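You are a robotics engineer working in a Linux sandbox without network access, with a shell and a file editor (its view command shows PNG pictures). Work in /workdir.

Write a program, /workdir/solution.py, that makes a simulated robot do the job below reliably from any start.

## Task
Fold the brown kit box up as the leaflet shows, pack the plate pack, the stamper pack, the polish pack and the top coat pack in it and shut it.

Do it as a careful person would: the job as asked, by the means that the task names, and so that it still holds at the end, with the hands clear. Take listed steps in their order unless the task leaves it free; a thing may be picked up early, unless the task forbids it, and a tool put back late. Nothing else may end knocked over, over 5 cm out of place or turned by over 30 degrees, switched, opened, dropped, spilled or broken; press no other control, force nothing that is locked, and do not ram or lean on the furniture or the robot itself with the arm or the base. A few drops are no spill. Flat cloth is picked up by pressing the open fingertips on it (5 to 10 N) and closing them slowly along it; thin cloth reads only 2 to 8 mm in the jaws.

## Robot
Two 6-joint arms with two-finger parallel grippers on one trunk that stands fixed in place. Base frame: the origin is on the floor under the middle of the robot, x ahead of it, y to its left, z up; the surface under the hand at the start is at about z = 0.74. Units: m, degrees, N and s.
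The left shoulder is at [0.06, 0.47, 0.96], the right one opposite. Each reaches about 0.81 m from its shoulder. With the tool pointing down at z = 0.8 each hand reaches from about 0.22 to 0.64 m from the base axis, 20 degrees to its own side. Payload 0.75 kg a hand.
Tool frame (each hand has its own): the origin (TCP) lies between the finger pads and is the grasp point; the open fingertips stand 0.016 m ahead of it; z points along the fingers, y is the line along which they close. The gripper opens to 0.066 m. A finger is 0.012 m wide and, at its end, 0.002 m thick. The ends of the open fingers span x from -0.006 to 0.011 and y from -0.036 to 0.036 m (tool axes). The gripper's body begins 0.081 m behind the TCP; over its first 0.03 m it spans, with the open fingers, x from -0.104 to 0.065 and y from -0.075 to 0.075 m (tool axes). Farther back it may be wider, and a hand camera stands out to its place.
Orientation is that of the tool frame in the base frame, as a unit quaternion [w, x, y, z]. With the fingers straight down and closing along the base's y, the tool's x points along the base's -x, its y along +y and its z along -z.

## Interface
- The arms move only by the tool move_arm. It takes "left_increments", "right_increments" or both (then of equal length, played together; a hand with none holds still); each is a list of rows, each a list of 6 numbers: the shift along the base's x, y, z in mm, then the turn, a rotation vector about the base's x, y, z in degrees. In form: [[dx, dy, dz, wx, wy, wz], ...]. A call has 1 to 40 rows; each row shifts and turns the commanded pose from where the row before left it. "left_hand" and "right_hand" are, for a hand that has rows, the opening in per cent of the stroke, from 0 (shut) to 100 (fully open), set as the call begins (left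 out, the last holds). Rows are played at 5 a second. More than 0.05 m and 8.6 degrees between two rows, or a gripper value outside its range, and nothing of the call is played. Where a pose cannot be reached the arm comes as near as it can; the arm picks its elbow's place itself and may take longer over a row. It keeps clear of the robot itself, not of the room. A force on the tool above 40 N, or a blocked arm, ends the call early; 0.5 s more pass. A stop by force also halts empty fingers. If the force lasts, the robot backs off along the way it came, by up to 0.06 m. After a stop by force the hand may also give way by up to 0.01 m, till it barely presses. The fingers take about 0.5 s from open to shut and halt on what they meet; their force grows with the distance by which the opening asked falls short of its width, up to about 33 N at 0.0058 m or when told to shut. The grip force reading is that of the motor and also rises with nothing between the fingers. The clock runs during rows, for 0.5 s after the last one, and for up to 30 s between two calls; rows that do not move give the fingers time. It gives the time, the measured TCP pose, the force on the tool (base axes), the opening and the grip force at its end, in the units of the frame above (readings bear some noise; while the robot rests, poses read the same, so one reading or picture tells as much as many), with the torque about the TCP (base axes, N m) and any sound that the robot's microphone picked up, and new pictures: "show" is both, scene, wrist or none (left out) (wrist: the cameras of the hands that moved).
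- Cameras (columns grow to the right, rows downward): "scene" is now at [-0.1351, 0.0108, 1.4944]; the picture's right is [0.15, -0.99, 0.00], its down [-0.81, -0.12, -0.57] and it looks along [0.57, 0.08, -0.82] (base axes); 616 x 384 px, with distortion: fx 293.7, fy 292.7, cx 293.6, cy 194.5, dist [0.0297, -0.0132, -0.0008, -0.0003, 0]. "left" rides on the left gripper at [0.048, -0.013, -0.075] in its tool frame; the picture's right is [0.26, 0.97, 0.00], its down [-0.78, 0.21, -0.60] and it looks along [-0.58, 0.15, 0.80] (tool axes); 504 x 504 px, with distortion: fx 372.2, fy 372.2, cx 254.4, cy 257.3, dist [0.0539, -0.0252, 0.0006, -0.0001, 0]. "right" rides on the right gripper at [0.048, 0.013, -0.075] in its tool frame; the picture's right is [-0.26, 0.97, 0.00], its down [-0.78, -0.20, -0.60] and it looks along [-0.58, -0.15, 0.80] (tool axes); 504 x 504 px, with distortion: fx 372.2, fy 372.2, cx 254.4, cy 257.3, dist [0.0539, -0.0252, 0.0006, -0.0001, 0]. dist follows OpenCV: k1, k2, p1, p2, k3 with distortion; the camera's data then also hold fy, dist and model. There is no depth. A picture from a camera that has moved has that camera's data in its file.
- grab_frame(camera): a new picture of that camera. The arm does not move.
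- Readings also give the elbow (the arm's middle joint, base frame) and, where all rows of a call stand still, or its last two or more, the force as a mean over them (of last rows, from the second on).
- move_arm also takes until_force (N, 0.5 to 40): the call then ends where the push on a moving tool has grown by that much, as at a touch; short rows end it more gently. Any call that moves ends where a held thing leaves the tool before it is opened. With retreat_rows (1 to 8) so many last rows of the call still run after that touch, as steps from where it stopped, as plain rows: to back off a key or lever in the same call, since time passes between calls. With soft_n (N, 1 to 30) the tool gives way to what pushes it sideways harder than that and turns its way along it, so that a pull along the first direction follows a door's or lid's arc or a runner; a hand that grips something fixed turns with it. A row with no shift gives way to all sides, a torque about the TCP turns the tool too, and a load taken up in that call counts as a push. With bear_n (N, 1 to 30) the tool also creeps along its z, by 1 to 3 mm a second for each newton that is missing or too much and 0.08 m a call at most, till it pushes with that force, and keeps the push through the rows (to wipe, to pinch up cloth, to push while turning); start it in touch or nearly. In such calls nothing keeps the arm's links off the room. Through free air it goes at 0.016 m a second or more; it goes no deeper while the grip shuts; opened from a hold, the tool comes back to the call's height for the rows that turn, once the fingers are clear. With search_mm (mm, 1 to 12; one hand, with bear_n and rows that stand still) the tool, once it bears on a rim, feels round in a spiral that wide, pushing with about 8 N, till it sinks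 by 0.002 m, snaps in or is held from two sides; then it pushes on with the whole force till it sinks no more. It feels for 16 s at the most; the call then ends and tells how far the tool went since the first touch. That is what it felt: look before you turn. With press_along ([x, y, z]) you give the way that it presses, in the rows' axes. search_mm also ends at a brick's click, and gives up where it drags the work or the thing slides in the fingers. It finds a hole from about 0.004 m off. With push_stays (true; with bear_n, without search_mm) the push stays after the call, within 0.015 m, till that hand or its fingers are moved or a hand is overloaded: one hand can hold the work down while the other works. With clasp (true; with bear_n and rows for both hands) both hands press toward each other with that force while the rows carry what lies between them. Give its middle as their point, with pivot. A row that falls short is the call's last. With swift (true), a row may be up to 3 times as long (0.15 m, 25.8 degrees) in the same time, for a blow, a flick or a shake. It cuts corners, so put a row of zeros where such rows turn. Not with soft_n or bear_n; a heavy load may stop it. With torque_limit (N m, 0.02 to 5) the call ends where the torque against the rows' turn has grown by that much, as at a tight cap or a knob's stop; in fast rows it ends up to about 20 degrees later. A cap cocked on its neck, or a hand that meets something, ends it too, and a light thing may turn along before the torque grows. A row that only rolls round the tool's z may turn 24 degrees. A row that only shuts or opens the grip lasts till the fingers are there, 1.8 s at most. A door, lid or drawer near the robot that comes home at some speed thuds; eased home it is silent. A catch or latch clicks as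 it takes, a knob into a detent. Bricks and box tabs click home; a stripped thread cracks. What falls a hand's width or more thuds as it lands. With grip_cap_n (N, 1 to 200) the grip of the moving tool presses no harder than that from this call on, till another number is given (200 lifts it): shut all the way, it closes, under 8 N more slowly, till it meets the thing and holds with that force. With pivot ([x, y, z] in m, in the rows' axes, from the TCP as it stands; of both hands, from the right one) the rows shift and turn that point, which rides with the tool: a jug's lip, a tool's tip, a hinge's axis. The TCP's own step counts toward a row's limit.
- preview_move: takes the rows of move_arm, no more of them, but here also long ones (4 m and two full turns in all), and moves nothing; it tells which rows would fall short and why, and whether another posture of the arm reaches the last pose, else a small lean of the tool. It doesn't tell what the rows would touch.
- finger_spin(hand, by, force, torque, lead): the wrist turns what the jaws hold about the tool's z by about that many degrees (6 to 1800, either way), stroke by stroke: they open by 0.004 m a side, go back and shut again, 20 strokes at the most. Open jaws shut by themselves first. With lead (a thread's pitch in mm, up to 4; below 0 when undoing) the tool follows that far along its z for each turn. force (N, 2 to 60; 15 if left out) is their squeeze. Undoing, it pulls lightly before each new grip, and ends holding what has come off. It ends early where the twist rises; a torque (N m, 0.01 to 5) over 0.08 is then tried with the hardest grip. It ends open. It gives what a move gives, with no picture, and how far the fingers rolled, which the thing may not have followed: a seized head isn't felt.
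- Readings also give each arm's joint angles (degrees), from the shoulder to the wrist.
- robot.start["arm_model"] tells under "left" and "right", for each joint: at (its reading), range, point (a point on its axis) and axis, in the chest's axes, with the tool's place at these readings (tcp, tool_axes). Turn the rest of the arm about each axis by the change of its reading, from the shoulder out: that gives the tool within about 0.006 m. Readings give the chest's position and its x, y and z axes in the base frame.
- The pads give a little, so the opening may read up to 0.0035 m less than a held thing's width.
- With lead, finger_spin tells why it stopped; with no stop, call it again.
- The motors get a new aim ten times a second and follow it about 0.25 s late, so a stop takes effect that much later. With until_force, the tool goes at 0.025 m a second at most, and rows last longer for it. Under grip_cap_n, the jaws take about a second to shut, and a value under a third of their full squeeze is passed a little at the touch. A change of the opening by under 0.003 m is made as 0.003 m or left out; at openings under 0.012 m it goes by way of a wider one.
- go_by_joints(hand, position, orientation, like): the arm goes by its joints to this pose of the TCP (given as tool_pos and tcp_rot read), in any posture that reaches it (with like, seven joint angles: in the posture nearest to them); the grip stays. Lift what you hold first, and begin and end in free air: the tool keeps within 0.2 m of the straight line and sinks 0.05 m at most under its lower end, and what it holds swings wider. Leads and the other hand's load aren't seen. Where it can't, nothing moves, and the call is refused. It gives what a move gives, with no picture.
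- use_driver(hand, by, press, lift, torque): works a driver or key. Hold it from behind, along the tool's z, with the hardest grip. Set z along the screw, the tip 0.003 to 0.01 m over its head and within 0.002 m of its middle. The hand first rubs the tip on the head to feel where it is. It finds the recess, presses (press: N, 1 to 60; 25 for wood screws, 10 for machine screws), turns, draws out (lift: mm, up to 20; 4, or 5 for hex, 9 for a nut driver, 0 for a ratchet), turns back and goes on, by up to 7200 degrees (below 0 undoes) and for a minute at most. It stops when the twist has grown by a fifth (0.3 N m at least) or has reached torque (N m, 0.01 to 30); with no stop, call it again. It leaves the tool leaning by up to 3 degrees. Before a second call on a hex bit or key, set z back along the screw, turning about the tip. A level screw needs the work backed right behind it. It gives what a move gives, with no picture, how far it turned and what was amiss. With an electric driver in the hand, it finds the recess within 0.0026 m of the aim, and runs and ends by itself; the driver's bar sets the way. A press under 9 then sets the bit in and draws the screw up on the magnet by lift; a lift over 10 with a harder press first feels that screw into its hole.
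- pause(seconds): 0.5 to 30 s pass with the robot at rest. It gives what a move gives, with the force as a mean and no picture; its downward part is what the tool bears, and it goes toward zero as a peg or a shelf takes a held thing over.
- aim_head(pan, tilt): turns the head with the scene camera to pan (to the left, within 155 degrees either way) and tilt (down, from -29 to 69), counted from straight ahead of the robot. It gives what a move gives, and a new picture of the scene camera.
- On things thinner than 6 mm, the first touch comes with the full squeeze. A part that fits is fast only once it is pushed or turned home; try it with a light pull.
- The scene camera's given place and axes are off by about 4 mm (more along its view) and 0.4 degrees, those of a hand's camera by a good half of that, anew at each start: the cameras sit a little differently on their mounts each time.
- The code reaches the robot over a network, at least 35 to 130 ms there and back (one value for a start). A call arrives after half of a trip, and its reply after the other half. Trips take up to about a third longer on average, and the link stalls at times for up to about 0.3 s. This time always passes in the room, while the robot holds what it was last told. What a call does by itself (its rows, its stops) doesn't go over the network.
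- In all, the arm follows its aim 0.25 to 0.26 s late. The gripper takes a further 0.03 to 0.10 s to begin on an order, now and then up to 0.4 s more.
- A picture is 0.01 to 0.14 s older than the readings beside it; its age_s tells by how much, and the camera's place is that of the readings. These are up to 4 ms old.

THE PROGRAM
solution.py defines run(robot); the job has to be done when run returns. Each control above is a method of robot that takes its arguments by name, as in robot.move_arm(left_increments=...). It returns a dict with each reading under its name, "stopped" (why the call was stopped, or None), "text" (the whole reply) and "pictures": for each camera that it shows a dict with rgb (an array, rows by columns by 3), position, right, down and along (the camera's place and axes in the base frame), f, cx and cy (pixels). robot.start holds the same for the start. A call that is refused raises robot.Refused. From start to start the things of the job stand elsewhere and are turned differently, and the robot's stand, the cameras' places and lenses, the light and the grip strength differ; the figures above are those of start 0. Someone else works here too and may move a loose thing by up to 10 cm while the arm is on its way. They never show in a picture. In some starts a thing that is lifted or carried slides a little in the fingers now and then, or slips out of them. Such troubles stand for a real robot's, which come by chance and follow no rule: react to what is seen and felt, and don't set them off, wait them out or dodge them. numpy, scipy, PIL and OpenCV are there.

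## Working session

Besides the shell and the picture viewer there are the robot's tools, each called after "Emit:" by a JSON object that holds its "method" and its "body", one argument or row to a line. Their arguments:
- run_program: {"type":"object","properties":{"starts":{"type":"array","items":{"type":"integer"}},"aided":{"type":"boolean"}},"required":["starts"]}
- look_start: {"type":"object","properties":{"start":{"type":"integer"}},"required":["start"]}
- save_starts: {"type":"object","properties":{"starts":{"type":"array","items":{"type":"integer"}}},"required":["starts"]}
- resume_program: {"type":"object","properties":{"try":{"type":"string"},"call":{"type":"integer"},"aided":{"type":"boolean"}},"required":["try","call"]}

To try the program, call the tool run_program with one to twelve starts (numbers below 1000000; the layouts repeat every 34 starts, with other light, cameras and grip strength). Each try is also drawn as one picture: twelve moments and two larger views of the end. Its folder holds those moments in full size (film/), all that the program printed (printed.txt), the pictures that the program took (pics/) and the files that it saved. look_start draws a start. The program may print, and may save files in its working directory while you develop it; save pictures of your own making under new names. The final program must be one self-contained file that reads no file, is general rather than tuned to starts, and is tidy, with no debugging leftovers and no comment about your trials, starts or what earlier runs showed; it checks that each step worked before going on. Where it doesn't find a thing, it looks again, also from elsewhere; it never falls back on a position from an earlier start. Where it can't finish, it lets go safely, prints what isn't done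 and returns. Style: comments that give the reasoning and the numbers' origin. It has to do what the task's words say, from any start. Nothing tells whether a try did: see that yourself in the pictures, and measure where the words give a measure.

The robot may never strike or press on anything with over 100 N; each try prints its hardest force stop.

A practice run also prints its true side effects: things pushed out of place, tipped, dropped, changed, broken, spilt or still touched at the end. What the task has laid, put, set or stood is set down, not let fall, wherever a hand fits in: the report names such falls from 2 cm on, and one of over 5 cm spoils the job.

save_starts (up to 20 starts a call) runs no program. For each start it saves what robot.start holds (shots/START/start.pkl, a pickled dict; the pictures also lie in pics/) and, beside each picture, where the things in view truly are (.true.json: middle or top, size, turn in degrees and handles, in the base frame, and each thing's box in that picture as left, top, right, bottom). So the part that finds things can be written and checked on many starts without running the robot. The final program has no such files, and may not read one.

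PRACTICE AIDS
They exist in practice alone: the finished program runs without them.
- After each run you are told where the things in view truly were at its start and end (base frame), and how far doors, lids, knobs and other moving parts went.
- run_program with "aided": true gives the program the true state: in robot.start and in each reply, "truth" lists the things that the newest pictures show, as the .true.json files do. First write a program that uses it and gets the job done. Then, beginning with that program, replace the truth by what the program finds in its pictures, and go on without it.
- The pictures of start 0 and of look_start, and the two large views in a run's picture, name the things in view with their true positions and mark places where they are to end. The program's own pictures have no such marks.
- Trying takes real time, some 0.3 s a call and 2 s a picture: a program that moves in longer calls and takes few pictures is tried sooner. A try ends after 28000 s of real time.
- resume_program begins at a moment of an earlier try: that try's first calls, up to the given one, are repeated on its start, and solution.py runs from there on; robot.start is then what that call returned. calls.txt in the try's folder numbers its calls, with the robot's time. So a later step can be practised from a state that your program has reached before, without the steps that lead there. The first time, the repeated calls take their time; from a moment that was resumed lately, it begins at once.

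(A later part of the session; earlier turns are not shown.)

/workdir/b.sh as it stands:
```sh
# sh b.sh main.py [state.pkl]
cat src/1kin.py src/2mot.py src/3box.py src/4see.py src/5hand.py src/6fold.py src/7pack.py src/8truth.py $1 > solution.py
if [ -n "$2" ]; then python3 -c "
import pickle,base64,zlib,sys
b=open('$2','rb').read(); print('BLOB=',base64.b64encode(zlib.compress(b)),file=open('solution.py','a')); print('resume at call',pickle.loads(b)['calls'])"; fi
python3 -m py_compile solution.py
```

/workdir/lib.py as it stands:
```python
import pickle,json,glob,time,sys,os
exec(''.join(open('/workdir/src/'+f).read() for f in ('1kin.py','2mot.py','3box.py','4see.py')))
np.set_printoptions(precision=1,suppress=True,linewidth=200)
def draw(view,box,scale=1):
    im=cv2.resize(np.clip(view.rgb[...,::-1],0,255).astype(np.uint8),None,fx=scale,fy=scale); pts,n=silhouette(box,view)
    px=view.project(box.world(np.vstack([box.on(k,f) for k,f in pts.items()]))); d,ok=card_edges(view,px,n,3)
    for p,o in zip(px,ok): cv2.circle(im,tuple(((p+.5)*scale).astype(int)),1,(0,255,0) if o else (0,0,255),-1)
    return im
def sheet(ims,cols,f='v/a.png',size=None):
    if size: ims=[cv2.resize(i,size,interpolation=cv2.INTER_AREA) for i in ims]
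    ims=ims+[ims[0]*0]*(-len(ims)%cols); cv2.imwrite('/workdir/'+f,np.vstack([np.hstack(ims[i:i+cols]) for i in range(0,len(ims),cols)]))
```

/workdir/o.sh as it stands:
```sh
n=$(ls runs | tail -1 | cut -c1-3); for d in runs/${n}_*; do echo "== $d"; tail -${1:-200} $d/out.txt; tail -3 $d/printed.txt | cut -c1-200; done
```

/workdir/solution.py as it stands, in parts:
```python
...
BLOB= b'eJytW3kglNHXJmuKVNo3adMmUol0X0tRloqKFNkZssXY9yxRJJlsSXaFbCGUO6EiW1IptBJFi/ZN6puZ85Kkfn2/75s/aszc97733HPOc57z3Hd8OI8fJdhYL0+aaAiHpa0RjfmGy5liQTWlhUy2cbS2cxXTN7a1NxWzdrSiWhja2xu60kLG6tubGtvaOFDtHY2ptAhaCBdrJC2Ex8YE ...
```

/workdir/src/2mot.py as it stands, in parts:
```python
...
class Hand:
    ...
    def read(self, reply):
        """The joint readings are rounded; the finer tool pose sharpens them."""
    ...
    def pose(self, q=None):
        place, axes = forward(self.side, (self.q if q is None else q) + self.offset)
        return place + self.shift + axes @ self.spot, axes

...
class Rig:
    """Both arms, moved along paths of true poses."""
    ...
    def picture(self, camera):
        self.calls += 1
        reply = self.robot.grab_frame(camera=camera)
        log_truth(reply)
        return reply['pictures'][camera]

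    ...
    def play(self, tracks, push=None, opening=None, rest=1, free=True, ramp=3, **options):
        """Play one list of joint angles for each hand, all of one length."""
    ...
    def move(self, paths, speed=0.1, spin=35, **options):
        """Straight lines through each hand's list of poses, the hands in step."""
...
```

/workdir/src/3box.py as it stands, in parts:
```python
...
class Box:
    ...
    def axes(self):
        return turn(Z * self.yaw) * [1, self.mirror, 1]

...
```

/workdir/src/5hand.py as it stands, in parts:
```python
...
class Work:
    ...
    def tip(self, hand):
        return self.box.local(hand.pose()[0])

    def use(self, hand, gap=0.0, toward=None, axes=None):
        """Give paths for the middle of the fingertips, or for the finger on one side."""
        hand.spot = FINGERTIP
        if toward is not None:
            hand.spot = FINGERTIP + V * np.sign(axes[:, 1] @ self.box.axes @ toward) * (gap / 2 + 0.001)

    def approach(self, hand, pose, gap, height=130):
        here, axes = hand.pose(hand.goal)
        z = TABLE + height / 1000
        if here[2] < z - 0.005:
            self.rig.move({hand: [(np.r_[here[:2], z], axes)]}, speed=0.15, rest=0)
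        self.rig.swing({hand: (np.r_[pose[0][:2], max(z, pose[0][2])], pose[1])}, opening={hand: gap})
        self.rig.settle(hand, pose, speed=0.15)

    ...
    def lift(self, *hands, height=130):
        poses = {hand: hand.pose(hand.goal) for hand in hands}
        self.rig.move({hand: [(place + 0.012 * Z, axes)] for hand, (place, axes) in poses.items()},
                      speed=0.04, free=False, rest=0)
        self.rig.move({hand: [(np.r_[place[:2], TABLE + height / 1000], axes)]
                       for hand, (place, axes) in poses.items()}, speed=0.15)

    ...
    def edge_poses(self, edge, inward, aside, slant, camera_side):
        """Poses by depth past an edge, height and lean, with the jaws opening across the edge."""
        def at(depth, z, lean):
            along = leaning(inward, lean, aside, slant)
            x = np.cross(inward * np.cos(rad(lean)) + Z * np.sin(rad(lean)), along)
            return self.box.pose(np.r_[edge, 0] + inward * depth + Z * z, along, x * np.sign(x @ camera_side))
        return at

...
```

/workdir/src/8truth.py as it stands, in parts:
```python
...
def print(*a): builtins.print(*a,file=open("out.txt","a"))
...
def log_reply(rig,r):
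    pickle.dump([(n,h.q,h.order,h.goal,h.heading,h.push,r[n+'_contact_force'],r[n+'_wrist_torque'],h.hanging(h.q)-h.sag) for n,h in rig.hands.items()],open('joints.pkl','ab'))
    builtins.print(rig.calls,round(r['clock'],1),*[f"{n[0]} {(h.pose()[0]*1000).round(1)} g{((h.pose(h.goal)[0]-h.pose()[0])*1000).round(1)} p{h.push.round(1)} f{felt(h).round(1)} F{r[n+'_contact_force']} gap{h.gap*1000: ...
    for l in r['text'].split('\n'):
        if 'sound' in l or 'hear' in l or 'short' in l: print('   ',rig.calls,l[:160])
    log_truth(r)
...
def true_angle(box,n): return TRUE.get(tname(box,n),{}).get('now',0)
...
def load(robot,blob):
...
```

```bash
cd /workdir; python3 -c "
from lib import *
d='runs/051_start16/pics/'
ims=[cv2.imread(d+n) for n in ('397_left.png','400_left.png')]+[cv2.imread('runs/052_start16/pics/433_left.png')]
ims+=[cv2.imread(d+'408_left.png'),cv2.resize(ims[2][:252,:252],(504,504),interpolation=cv2.INTER_CUBIC),cv2.resize(ims[2][:252,252:],(504,504),interpolation=cv2.INTER_CUBIC)]
sheet(ims,3)"; tail -30 runs/052_start16/trace.txt | cut -c1-120
```

```text
364 492.9 l [418.7 195.6 872.9] g[ 0.1 -0.8 -2.9] p[0. 0. 0.] f[ 1.  -0.6 -0. ] F[5.2, -2.8, -1.0] gap20.3 0.1 r [417.4 
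365 494.3 l [419.  194.7 803.8] g[-0.3  0.1  1.2] p[0. 0. 0.] f[ 0.3 -0.1 -0. ] F[2.1, 0.3, 3.1] gap20.3 0.0 r [417.4  2
366 495.7 l [418.6 194.3 794. ] g[ 0.2  0.4 -4. ] p[0. 0. 0.] f[ 1.4 -1.2 -0. ] F[-0.6, 0.5, 10.7] gap19.9 0.0 r [417.4 
367 497.4 l [418.7 193.8 794.1] g[ 0.   1.  -4.1] p[-0. -0. -3.] f[ 0.7 -0.7 -0. ] F[-1.5, 2.7, 13.4] gap19.9 0.1 r [417
369 499.3 l [418.6 193.8 794. ] g[ 0.1  0.9 -4. ] p[-0. -0. -6.] f[ 0.7 -0.7 -0. ] F[1.6, -0.7, 17.2] gap19.9 0.1 r [417
371 501.2 l [418.7 193.9 794.1] g[ 0.   0.9 -4.1] p[ -0.  -0. -10.] f[ 0.7 -0.7 -0. ] F[-5.3, 4.9, 19.3] gap19.9 0.0 r [
373 503.1 l [418.9 194.  794.2] g[-0.1  0.8 -4.2] p[ -0.  -0. -15.] f[ 0.5 -0.5 -0. ] F[-2.1, 3.5, 24.5] gap19.9 0.1 r [
375 504.9 l [418.8 194.2 794.3] g[-0.1  0.6 -4.3] p[ -0.  -0. -20.] f[ 0.4 -0.6 -0. ] F[-2.9, 2.4, 28.5] gap19.9 0.0 r [
377 505.9 l [419.9 193.5 801.9] g[-1.2  1.3  0.1] p[0. 0. 0.] f[ 0.1 -0.1 -0. ] F[-0.8, 0.8, -5.5] gap20.3 0.1 r [417.5 
378 507.3 l [418.7 194.  870. ] g[-0.   0.8 -0. ] p[0. 0. 0.] f[-0.3  0.2  0. ] F[-1.2, 0.7, -6.0] gap20.3 0.1 r [417.5 
380 513.4 l [418.5 140.  871.1] g[-1.   2.5 -1.1] p[0. 0. 0.] f[ 0.6 -0.7 -0.5] F[-9.7, 13.5, -0.1] gap65.8 0.0 r [417.5
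381 514.8 l [418.7 141.  810.3] g[ -1.2   1.5 -10.3] p[0. 0. 0.] f[ 1.  -1.2 -0.8] F[-4.5, 6.3, 12.3] gap65.8 0.1 r [417
382 516.4 l [419.6 140.  809. ] g[-2.1  2.5 -9. ] p[0. 0. 0.] f[ 0.1 -0.3 -0.2] F[-7.1, 11.0, 15.0] gap65.8 0.0 r [417.8
383 518.0 l [415.2 145.1 788.9] g[ 2.3 -2.6 11.1] p[0. 0. 0.] f[-0.6  0.9  0.6] F[-0.5, 0.4, 2.6] gap65.8 0.1 r [417.7  
385 519.1 l [416.5 143.6 805.9] g[ 1.  -1.1  6.1] p[0. 0. 0.] f[-0.6  0.7  0.5] F[-0.2, -0.2, -6.0] gap65.8 0.1 r [417.7
386 520.3 l [417.  141.9 863. ] g[0.5 0.6 7. ] p[0. 0. 0.] f[-1.1  1.3  0.9] F[0.5, -0.5, -6.2] gap65.8 0.0 r [417.7  25
387 521.3 l [417.1 141.7 863.4] g[0.5 0.7 6.6] p[0. 0. 0.] f[-0.4  0.5  0.3] F[0.1, -0.4, -5.0] gap65.8 0.1 r [417.7  25
```

View /workdir/v/a.png

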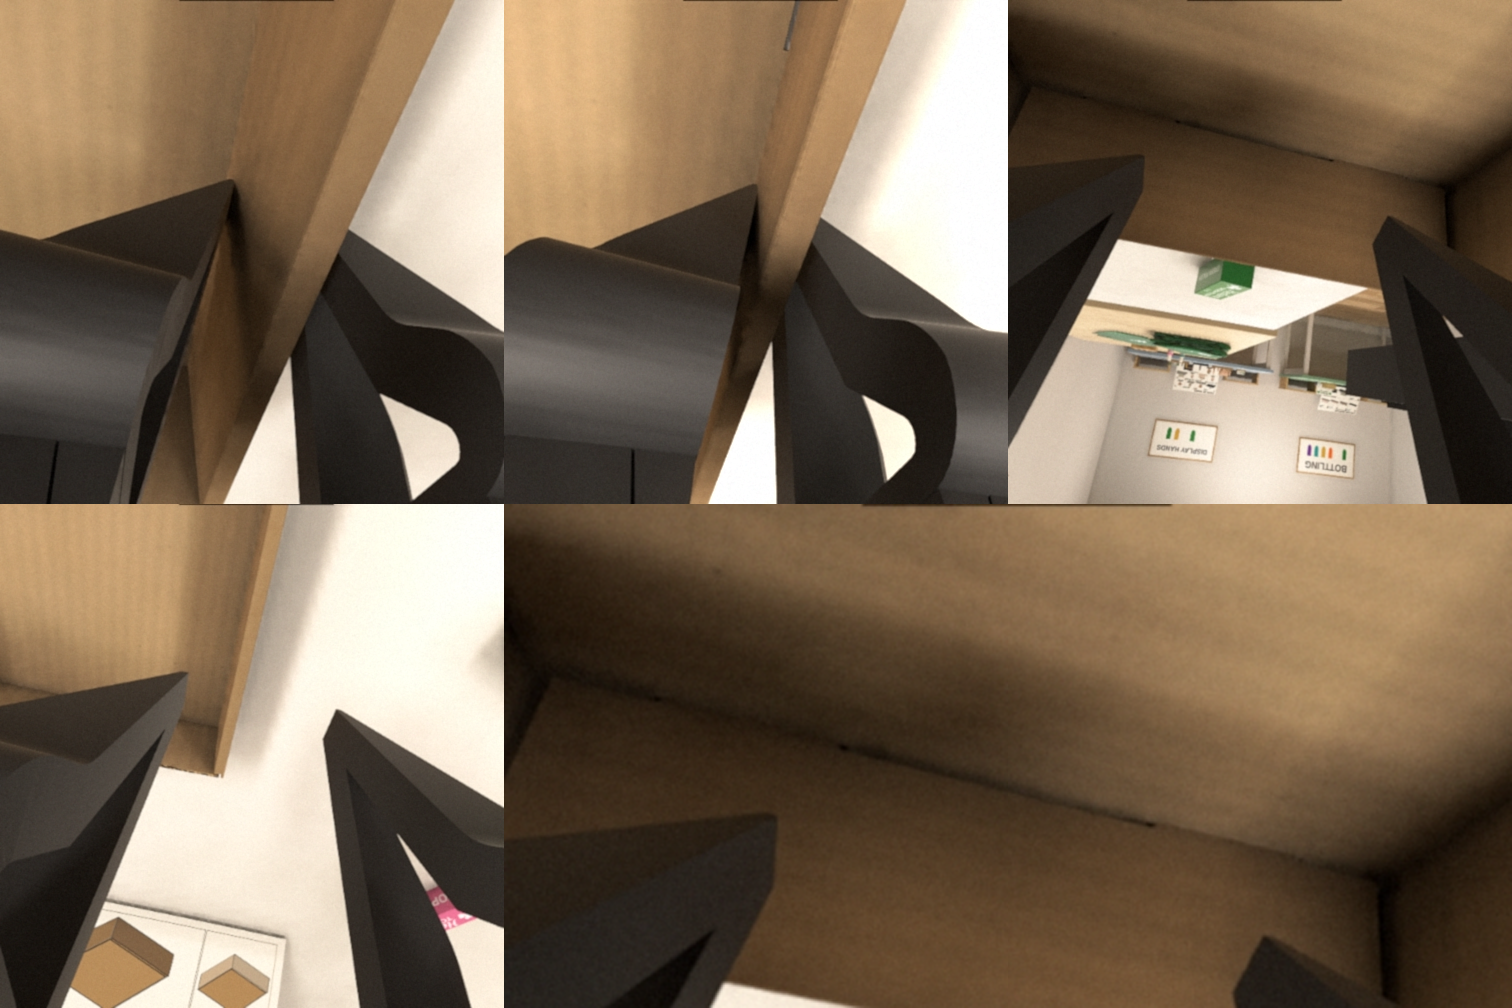

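```bash
cd /workdir; python3 - <<'E'
s=open('src/8truth.py').read()
s=s.replace("        if 'sound' in l or 'hear' in l or 'short' in l: print('   ',rig.calls,l[:160])",
"        if l and not l.startswith(('clock','left_','right_','chest','head pan','left joints allow','right joints allow')): print('   ',rig.calls,l[:160])")
open('src/8truth.py','w').write(s)
E
cat > src/9b.py <<'E'
def run(robot):
    job=load(robot,BLOB); rig=job.rig; F,L=job.F,job.L; box=job.box
    print([k for k in robot.start])
    def say(t):
        rig.picture('scene'); print(rig.calls,t,job.tip(F),round(F.gap*1000,1),[true_angle(box,n) for n in('front','top','inner')])
    at = job.edge_poses((0, -94.6), V, U, 0, -U)
    job.use(F); job.approach(F,at(2.3,25,0),.02); say('there')
    for cap in (4,10,200):
        rig.move({F:[at(2.3,25,0)]},free=False,opening={F:0},rest=6,grip_cap_n=cap); say(f'cap {cap}')
        for f in (8,20):
            rig.play({F:[F.goal]*3},free=False,push={F:-f*Z},rest=3); say(f'down {f}')
        rig.move({F:[at(2.3,25,0)]},free=False,opening={F:.02},rest=3,grip_cap_n=200); say('open')
    # push outward from inside, then inward from outside
    for sgn in (-1,1):
        rig.move({F:[at(2.3+sgn*8,40,0)]},free=False,speed=.03)
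        for f in (2,5):
            rig.play({F:[F.goal]*3},free=False,push={F:box.axes@V*sgn*f},rest=3); say(f'push {sgn*f}')
        rig.move({F:[at(2.3,40,0)]},free=False,speed=.03); say('free')
    job.lift(F); say('end')
E
sh b.sh src/9b.py runs/051_start16/locked.pkl
```

```text
resume at call 363
```

Emit:
{"method": "resume_program", "body": {
  "try": "051_start16",
  "call": 363,
  "aided": true
}}

```text
start 16: the program ran to its end; ended at 530 s after 44 calls; force stops 0; side effects: kit box is still touched; picture: runs/053_start16/film.png
truly, at the start (base frame, m): brown kit box middle [0.387, 0.099, 0.741], turned 175.0 degrees; plate pack middle [0.609, -0.363, 0.749], turned -63.0 degrees; brown kit box inside top [0.387, 0.098, 0.742], turned 175.0 degrees; stamper pack middle [0.349, -0.435, 0.753], turned 3.0 degrees; polish pack middle [0.396, 0.381, 0.753], turned 74.0 degrees; top coat pack middle [0.642, 0.427, 0.753], turned -33.0 degrees; brown kit box lid middle [0.366, -0.138, 0.741], turned to 0.0 degrees (shut 90.0, open 0.0); brown kit box left lid wing middle [0.474, -0.151, 0.741], turned to 0.0 degrees (shut 90.0, open 0.0); brown kit box lid flap middle [0.356, -0.25, 0.741], turned to 0.0 degrees (shut 90.0, open 0.0); brown kit box right lid wing middle [0.258, -0.132, 0.741], turned to 0.0 degrees (shut 90.0, open 0.0); brown kit box back wall middle [0.376, -0.021, 0.741], turned to -0.0 degrees (shut 90.0, open 0.0); brown kit box front wall middle [0.398, 0.219, 0.741], turned to -0.0 degrees (shut 90.0, open 0.0); brown kit box wall top middle [0.4, 0.248, 0.741], turned to -0.0 degrees (shut 90.0, open 0.0); brown kit box left back ear middle [0.493, -0.031, 0.741], turned to 0.0 degrees (shut 90.0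, open 0.0); brown kit box right front ear middle [0.282, 0.23, 0.741], turned to -0.0 degrees (shut 90.0, open 0.0); brown kit box inner wall middle [0.403, 0.275, 0.741], turned to -0.0 degrees (shut 90.0, open 0.0)
truly, at the end (base frame, m): brown kit box middle [0.403, 0.102, 0.741], turned -179.0 degrees; plate pack middle [0.609, -0.363, 0.749], turned -63.0 degrees; brown kit box inside top [0.403, 0.101, 0.742], turned -179.0 degrees; stamper pack middle [0.349, -0.435, 0.753], turned 3.0 degrees; polish pack middle [0.396, 0.381, 0.753], turned 74.0 degrees; top coat pack middle [0.642, 0.427, 0.753], turned -33.0 degrees; brown kit box back wall middle [0.404, -0.018, 0.741], turned to 0.3 degrees (shut 90.0, open 0.0); brown kit box wall top middle [0.402, 0.195, 0.793], turned to 81.9 degrees (shut 90.0, open 0.0); brown kit box right back ear middle [0.312, -0.018, 0.767], turned to -0.4 degrees (shut 90.0, open 0.0); brown kit box inner wall middle [0.402, 0.192, 0.768], turned to 97.2 degrees (shut 90.0, open 0.0); brown kit box front wall middle [0.402, 0.197, 0.767], turned to 89.5 degrees (shut 90.0, open 0.0); brown kit box left side middle [0.494, 0.103, 0.767], turned to 88.9 degrees (shut 90.0, open 0.0); brown kit box right side middle [0.311, 0.102, 0.767], turned to 88.9 degrees (shut 90.0, open 0.0); brown kit box lid middle [0.405, -0.135, 0.741], turned to -0.4 degrees (shut 90.0, open 0.0); brown kit box left lid wing middle [0.513, -0.138, 0.741], turned to 0.1 degrees (shut 90.0, open 0.0); brown kit box right lid wing middle [0.297, -0.14, 0.741], turned to 0.1 degrees (shut 90.0, open 0.0)
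truly, parts that move: brown kit box lid turns from 90 (shut) to 0 (open) degrees: 0 at the start, -0.4 to 0 on the way, -0.4 at the end; brown kit box left lid wing turns from 90 (shut) to 0 (open) degrees: 0 at the start, 0 to 0.1 on the way, 0.1 at the end; brown kit box lid flap turns from 90 (shut) to 0 (open) degrees: 0 at the start, 0 to 0 on the way, 0 at the end; brown kit box right lid wing turns from 90 (shut) to 0 (open) degrees: 0 at the start, 0 to 0.1 on the way, 0.1 at the end; brown kit box back wall turns from 90 (shut) to 0 (open) degrees: -0 at the start, -0 to 0.5 on the way, 0.3 at the end; brown kit box front wall turns from 90 (shut) to 0 (open) degrees: -0 at the start, -0 to 90.5 on the way, 89.5 at the end; brown kit box wall top turns from 90 (shut) to 0 (open) degrees: -0 at the start, -0 to 81.9 on the way, 81.9 at the end; brown kit box left back ear turns from 90 (shut) to 0 (open) degrees: 0 at the start, 0 to 0 on the way, 0 at the end
```

```bash
cd /workdir; sh o.sh 90 | grep -v "^left_\|^right_\|^chest\|^head" | cut -c1-400
```

```text
== runs/053_start16
['stopped', 'text', 'clock', 'left_tool_pos', 'left_tcp_rot', 'left_contact_force', 'left_mean force', 'left_wrist_torque', 'left_finger_gap', 'left_finger_force', 'left_joint angles', 'left_elbow', 'right_tool_pos', 'right_tcp_rot', 'right_contact_force', 'right_mean force', 'right_wrist_torque', 'right_finger_gap', 'right_finger_force', 'right_joint angles', 'right_elbow', 'chest position', 'che
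366 there [  0.2 -93.6  24.3] 20.3 [89.6, 73.2, 105.3]
368 cap 4 [ -1.7 -88.9  24.1] 7.0 [89.7, 73.1, 105.4]
370 down 8 [ -3.1 -88.9  20.8] 7.3 [89.7, 73.2, 105.4]
372 down 20 [ -8.  -89.   12.7] 7.5 [89.7, 73.2, 105.5]
374 open [-10.5 -94.7  10.2] 20.6 [89.7, 73.1, 105.6]
376 cap 10 [-10.1 -88.9  13. ] 5.8 [89.7, 75.3, 105.0]
378 down 8 [-10.1 -88.9  13.1] 5.8 [89.7, 75.4, 104.9]
380 down 20 [-10.2 -89.3  13.1] 5.8 [89.7, 76.5, 103.9]
382 open [ -9.9 -95.5  10.3] 19.9 [89.6, 79.6, 100.4]
384 cap 200 [-10.5 -89.9  11.9] 5.4 [89.8, 79.8, 100.6]
386 down 8 [-10.5 -90.1  11.7] 5.4 [89.6, 80.0, 100.5]
388 down 20 [-10.2 -90.3  11.1] 5.4 [89.7, 80.2, 100.2]
390 open [ -9.6 -96.    9.2] 20.6 [89.5, 81.6, 97.6]
393 push -2 [  0.2 -97.6  39.6] 21.6 [89.5, 81.7, 98.3]
395 push -5 [  0.1 -98.5  39.7] 22.6 [89.5, 81.7, 98.7]
397 free [  0.9 -91.5  40.7] 20.4 [89.5, 81.6, 97.5]
400 push 2 [  1.5 -83.2  40. ] 21.5 [90.5, 81.8, 97.3]
402 push 5 [  1.7 -82.6  40. ] 22.3 [90.5, 81.8, 97.3]
404 free [  0.4 -90.6  40.3] 20.4 [89.5, 81.9, 97.2]
407 end [  0.6 -91.5 130.3] 20.4 [89.5, 81.9, 97.2]
```

```bash
cd /workdir; cat > src/9b.py <<'E'
def run(robot):
    job=load(robot,BLOB); rig=job.rig; F,L=job.F,job.L; box=job.box
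    def say(t):
        rig.picture('scene'); print(rig.calls,t,job.tip(F),round(F.gap*1000,1),[true_angle(box,n) for n in('front','top','inner')])
    at = job.edge_poses((0, -94.6), V, U, 0, -U)
    job.use(F); job.approach(F,at(2.3,25,0),.02); say('there')
    for cap in (12,12,12,16):
        rig.move({F:[at(2.3,18,0)]},free=False,speed=.03)
        rig.move({F:[at(2.3,18,0)]},free=False,opening={F:0},rest=6,grip_cap_n=cap); say(f'cap {cap}')
        rig.play({F:[F.goal]*3},free=False,push={F:-22*Z},rest=3); say(f'down')
        rig.play({F:[F.goal]},free=False,push={F:-22*Z},rest=3,opening={F:.012},grip_cap_n=200); say('open')
    job.lift(F); say('end')
    job.use(F); pose=box.pose((0,-90,65),-Z,-V)
    job.approach(F,pose,.02)
    rig.move({F:[box.pose((0,-90,50),-Z,-V)]},free=False,speed=.03); say('on')
    for f in (10,22):
        rig.play({F:[F.goal]*3},free=False,push={F:-f*Z},rest=3); say(f)
    job.lift(F); say('end')
E
sh b.sh src/9b.py runs/051_start16/locked.pkl
```

```text
resume at call 363
```

Emit:
{"method": "resume_program", "body": {
  "try": "051_start16",
  "call": 363,
  "aided": true
}}

```text
start 16: the program ran to its end; ended at 536 s after 45 calls; force stops 0; side effects: kit box is still touched; picture: runs/054_start16/film.png
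truly, at the start (base frame, m): brown kit box middle [0.387, 0.099, 0.741], turned 175.0 degrees; plate pack middle [0.609, -0.363, 0.749], turned -63.0 degrees; brown kit box inside top [0.387, 0.098, 0.742], turned 175.0 degrees; stamper pack middle [0.349, -0.435, 0.753], turned 3.0 degrees; polish pack middle [0.396, 0.381, 0.753], turned 74.0 degrees; top coat pack middle [0.642, 0.427, 0.753], turned -33.0 degrees; brown kit box lid middle [0.366, -0.138, 0.741], turned to 0.0 degrees (shut 90.0, open 0.0); brown kit box left lid wing middle [0.474, -0.151, 0.741], turned to 0.0 degrees (shut 90.0, open 0.0); brown kit box lid flap middle [0.356, -0.25, 0.741], turned to 0.0 degrees (shut 90.0, open 0.0); brown kit box right lid wing middle [0.258, -0.132, 0.741], turned to 0.0 degrees (shut 90.0, open 0.0); brown kit box back wall middle [0.376, -0.021, 0.741], turned to -0.0 degrees (shut 90.0, open 0.0); brown kit box front wall middle [0.398, 0.219, 0.741], turned to -0.0 degrees (shut 90.0, open 0.0); brown kit box wall top middle [0.4, 0.248, 0.741], turned to -0.0 degrees (shut 90.0, open 0.0); brown kit box left back ear middle [0.493, -0.031, 0.741], turned to 0.0 degrees (shut 90.0, open 0.0); brown kit box right front ear middle [0.282, 0.23, 0.741], turned to -0.0 degrees (shut 90.0, open 0.0); brown kit box inner wall middle [0.403, 0.275, 0.741], turned to -0.0 degrees (shut 90.0, open 0.0)
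truly, at the end (base frame, m): brown kit box middle [0.403, 0.102, 0.741], turned -179.0 degrees; plate pack middle [0.609, -0.363, 0.749], turned -63.0 degrees; brown kit box inside top [0.403, 0.101, 0.742], turned -179.0 degrees; stamper pack middle [0.349, -0.435, 0.753], turned 3.0 degrees; polish pack middle [0.396, 0.381, 0.753], turned 74.0 degrees; top coat pack middle [0.642, 0.427, 0.753], turned -33.0 degrees; brown kit box back wall middle [0.404, -0.019, 0.741], turned to 0.4 degrees (shut 90.0, open 0.0); brown kit box wall top middle [0.402, 0.195, 0.793], turned to 88.7 degrees (shut 90.0, open 0.0); brown kit box right back ear middle [0.312, -0.019, 0.767], turned to -0.4 degrees (shut 90.0, open 0.0); brown kit box inner wall middle [0.402, 0.192, 0.768], turned to 90.5 degrees (shut 90.0, open 0.0); brown kit box front wall middle [0.402, 0.197, 0.767], turned to 89.5 degrees (shut 90.0, open 0.0); brown kit box left side middle [0.494, 0.103, 0.767], turned to 89.2 degrees (shut 90.0, open 0.0); brown kit box right side middle [0.311, 0.101, 0.767], turned to 89.2 degrees (shut 90.0, open 0.0); brown kit box lid middle [0.405, -0.136, 0.741], turned to -0.4 degrees (shut 90.0, open 0.0); brown kit box left lid wing middle [0.514, -0.138, 0.741], turned to 0.1 degrees (shut 90.0, open 0.0); brown kit box right lid wing middle [0.297, -0.14, 0.741], turned to 0.1 degrees (shut 90.0, open 0.0)
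truly, parts that move: brown kit box lid turns from 90 (shut) to 0 (open) degrees: 0 at the start, -0.4 to 0 on the way, -0.4 at the end; brown kit box left lid wing turns from 90 (shut) to 0 (open) degrees: 0 at the start, 0 to 0.1 on the way, 0.1 at the end; brown kit box lid flap turns from 90 (shut) to 0 (open) degrees: 0 at the start, 0 to 0 on the way, 0 at the end; brown kit box right lid wing turns from 90 (shut) to 0 (open) degrees: 0 at the start, 0 to 0.1 on the way, 0.1 at the end; brown kit box back wall turns from 90 (shut) to 0 (open) degrees: -0 at the start, -0 to 1.1 on the way, 0.4 at the end; brown kit box front wall turns from 90 (shut) to 0 (open) degrees: -0 at the start, -0 to 90.5 on the way, 89.5 at the end; brown kit box wall top turns from 90 (shut) to 0 (open) degrees: -0 at the start, -0 to 88.7 on the way, 88.7 at the end; brown kit box left back ear turns from 90 (shut) to 0 (open) degrees: 0 at the start, 0 to 0 on the way, 0 at the end
```

```bash
cd /workdir; sh o.sh 90 | grep -v "^left_\|^right_\|^chest\|^head" | cut -c1-400
```

```text
== runs/054_start16
366 there [  0.6 -93.4  24.5] 20.3 [89.6, 73.2, 105.3]
369 cap 12 [ -1.3 -89.5  17.2] 5.8 [89.7, 75.4, 105.0]
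    370 heard: click, click
371 down [ -1.4 -89.9  14. ] 5.8 [89.5, 88.7, 91.8]
373 open [-10.  -92.9   1.3] 12.9 [89.5, 88.2, 92.3]
376 cap 12 [-10.8 -89.2   3.9] 5.7 [89.5, 88.1, 92.4]
378 down [-11.5 -90.    1.5] 5.8 [89.6, 88.2, 92.4]
380 open [-12.2 -92.4   0.8] 12.4 [89.5, 87.3, 92.8]
383 cap 12 [-11.  -89.9   4.4] 5.8 [89.5, 87.2, 93.3]
385 down [-10.9 -90.4   4.5] 5.8 [89.6, 87.2, 93.3]
387 open [-12.6 -92.1   0.8] 12.4 [89.5, 86.6, 92.9]
390 cap 16 [-10.6 -89.8   4.3] 5.7 [89.5, 86.6, 93.9]
392 down [-10.4 -90.3   4.5] 5.7 [89.7, 86.6, 93.9]
394 open [-12.6 -92.3   0.9] 12.4 [89.5, 86.3, 93.3]
397 end [ -0.1 -91.7 129.9] 11.7 [89.5, 85.9, 93.2]
401 on [  0.  -88.5  53.1] 19.3 [90.5, 86.0, 93.2]
403 10 [  0.2 -88.7  53. ] 19.3 [90.5, 88.2, 91.0]
405 22 [  0.2 -89.   53.3] 19.3 [90.5, 88.7, 90.5]
408 end [  0.1 -88.8 130.1] 19.6 [89.5, 88.7, 90.5]
```

```bash
cd /workdir
cat dry.py; cat t5.py
```

```text
"""Kinematic dry run: reach and clearances.  from dry import *; job=make(edge,mirror); ...; report()"""
import pickle,sys
from scipy.spatial import cKDTree
exec(''.join(open('/workdir/src/'+f).read() for f in ('1kin.py','2mot.py','3box.py','4see.py','5hand.py','6fold.py','7pack.py')))
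np.set_printoptions(precision=1,suppress=True,linewidth=200)
def note(*a): pass
def save(*a): pass
def note_pry(*a): pass
def log_reply(*a): pass
def true_angle(*a): return 0
def blk(x,y,z,s=12):
    g=np.stack(np.meshgrid(*[np.linspace(a,b,max(2,int((b-a)/s)+1)) for a,b in (x,y,z)]),-1).reshape(-1,3); return g
BODY=np.vstack([blk((-45,25),(-78,78),(-108,-75)),blk((-104,-45),(-40,40),(-140,-80)),blk((40,65),(-28,28),(-95,-60)),blk((-30,30),(-30,30),(-210,-108),20)])
def fingers(g):
    o=[]
    for d in np.arange(0,92,5.):
        k=min(d,66)/66
        for s in(1,-1):
            for x in np.linspace(-2.5-32*k,7.5+17*k,4):
                for y in (g/2+.07*d,g/2+2+.42*min(d,70)): o.append((x,s*y,16-d))
    return np.array(o)
def cloud(h,q,g):
    p,R,pts,_=chain(h.side,q); f=fingers(g*1000)
    arm=np.vstack([np.linspace(pts[0],pts[2],12),np.linspace(pts[2],pts[3],12)])
    return p+f/1000@R.T, p+BODY/1000@R.T, arm
LOG={}; TAG=['']
def low(k,v):
    d=LOG.setdefault(TAG[0],{}); d[k]=min(d.get(k,1e9),v)
def tag(t): TAG[0]=t
def check(job):
    c={h:cloud(h,h.q,h.gap) for h in job.rig.hands.values()}; a,b=c.values()
    A,B=np.vstack(a[:2]),np.vstack(b[:2]); tA,tB=cKDTree(A),cKDTree(B)
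    low('hands',1000*min(tA.query(B)[0].min(),tA.query(b[2])[0].min()-.033,tB.query(a[2])[0].min()-.033,cKDTree(a[2]).query(b[2])[0].min()-.066))
    for h,(f,body,arm) in c.items():
        n='F' if h is job.F else 'L'; P=np.vstack([f,body])
        low('table',1000*(min(body[:,2].min(),arm[:,2].min()-.033)-TABLE))
        d=np.maximum(P[:,0]-.15,P[:,2]-.89); low('deck',1000*d.min())
        s=(np.abs(P[:,1]-.1)<.35)&(P[:,2]<TABLE+.22)
        if s.any(): low('leaflet',1000*(job.edge+.42+.25*(P[s,2]-TABLE)-P[s,0]).min())
        low('J'+n,deg(min((h.q-LOWEST).min(),(HIGHEST-h.q).min())))
        Q=job.box.local(P)
        for name,ang in job.box.angle.items():
            m,sh=job.box.placing(name)
            if abs(m[2,2])>.99 and sh[2]<5 or name in job.moving: continue
            q=(Q-sh)@m; e=np.maximum((q[:,:2]@HULLS[name][:,:2].T+HULLS[name][:,2]).max(1),0); dd=np.hypot(e,q[:,2]).min()
            if dd<12: low(n+':'+name,dd)
class Dry(Job):
    moving=()
    def look(s,*a,**k): return True
    def find_box(s,*a,**k): pass
    def land(s,hand,pose,height,*a,**k): s.rig.move({hand:[(np.r_[pose[0][:2],TABLE+height/1000],pose[1])]}); return height
    def measure(s,name,angles,*a,**k): s.box.angle[name]=s.rest.get(name,s.rest.get(name.split()[-1],0)); return s.box.angle[name]
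class DryRig(Rig):
    def play(s,tracks,push=None,opening=None,**k):
        for h,g in (opening or {}).items(): h.gap=g
        for i in range(len(next(iter(tracks.values())))):
            for h,t in tracks.items():
                if np.abs(t[i]-h.q).max()>rad(25): print('JUMP',TAG[0],h.name,deg(t[i]-h.q))
                h.q=h.goal=h.order=t[i]; h.push=np.array((push or {}).get(h,np.zeros(3)),float)
            check(s.job)
    def wait(s,t): pass
    def picture(s,c): return None
class R0: start=pickle.load(open('/workdir/shots/15/start.pkl','rb'))
def make(edge=.25,mirror=-1,x=.42,y=.1,**angles):
    j=Dry.__new__(Dry); j.rig=DryRig(R0); j.rig.job=j; j.rig.reply=R0.start; j.edge=edge; j.box=Box(x,y*-mirror,0,mirror); j.survey=Survey(j.rig,j.box)
    j.F,j.L=(j.rig.hands[n] for n in (('left','right') if mirror<0 else ('right','left')))
    for h in j.rig.hands.values(): h.sag=h.sag*0; h.felt=(lambda h=h: h.push)
    j.rest={'side':82,'ear':75}; j.box.angle.update({k.replace('_',' '):v for k,v in angles.items()}); j.park(j.F,j.L); LOG.clear(); return j
def report():
    lim={'hands':40,'table':20,'deck':25,'leaflet':40,'JF':4,'JL':4}
    print(' | '.join(t+': '+o for t,d in LOG.items() if (o:=' '.join(f'{k}={v:.0f}' for k,v in d.items() if v<lim.get(k,99)))))
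    LOG.clear()
from dry import *
Dry.pry=lambda s,h,at,i: s.rig.move({h:[at(-9,0,6),at(0,20,22)]}) or True
for edge in (.19,.32):
  for mirror in (-1,1):
        j=make(edge,mirror,max(.42,edge+.12),far_side=82,near_side=82,far_front_ear=85,near_front_ear=85); box=j.box
        j.rig.reply=dict(j.rig.reply,text='')
        try:
            j.hold(j.L,(0,75,0),box.pose(Z,leaning(-V,28),-V)[1])
            j.front_wall(); j.crease_top(); j.inner_wall()
        except Stuck as e: print(e)
        print(edge,mirror,end=' '); report()
```

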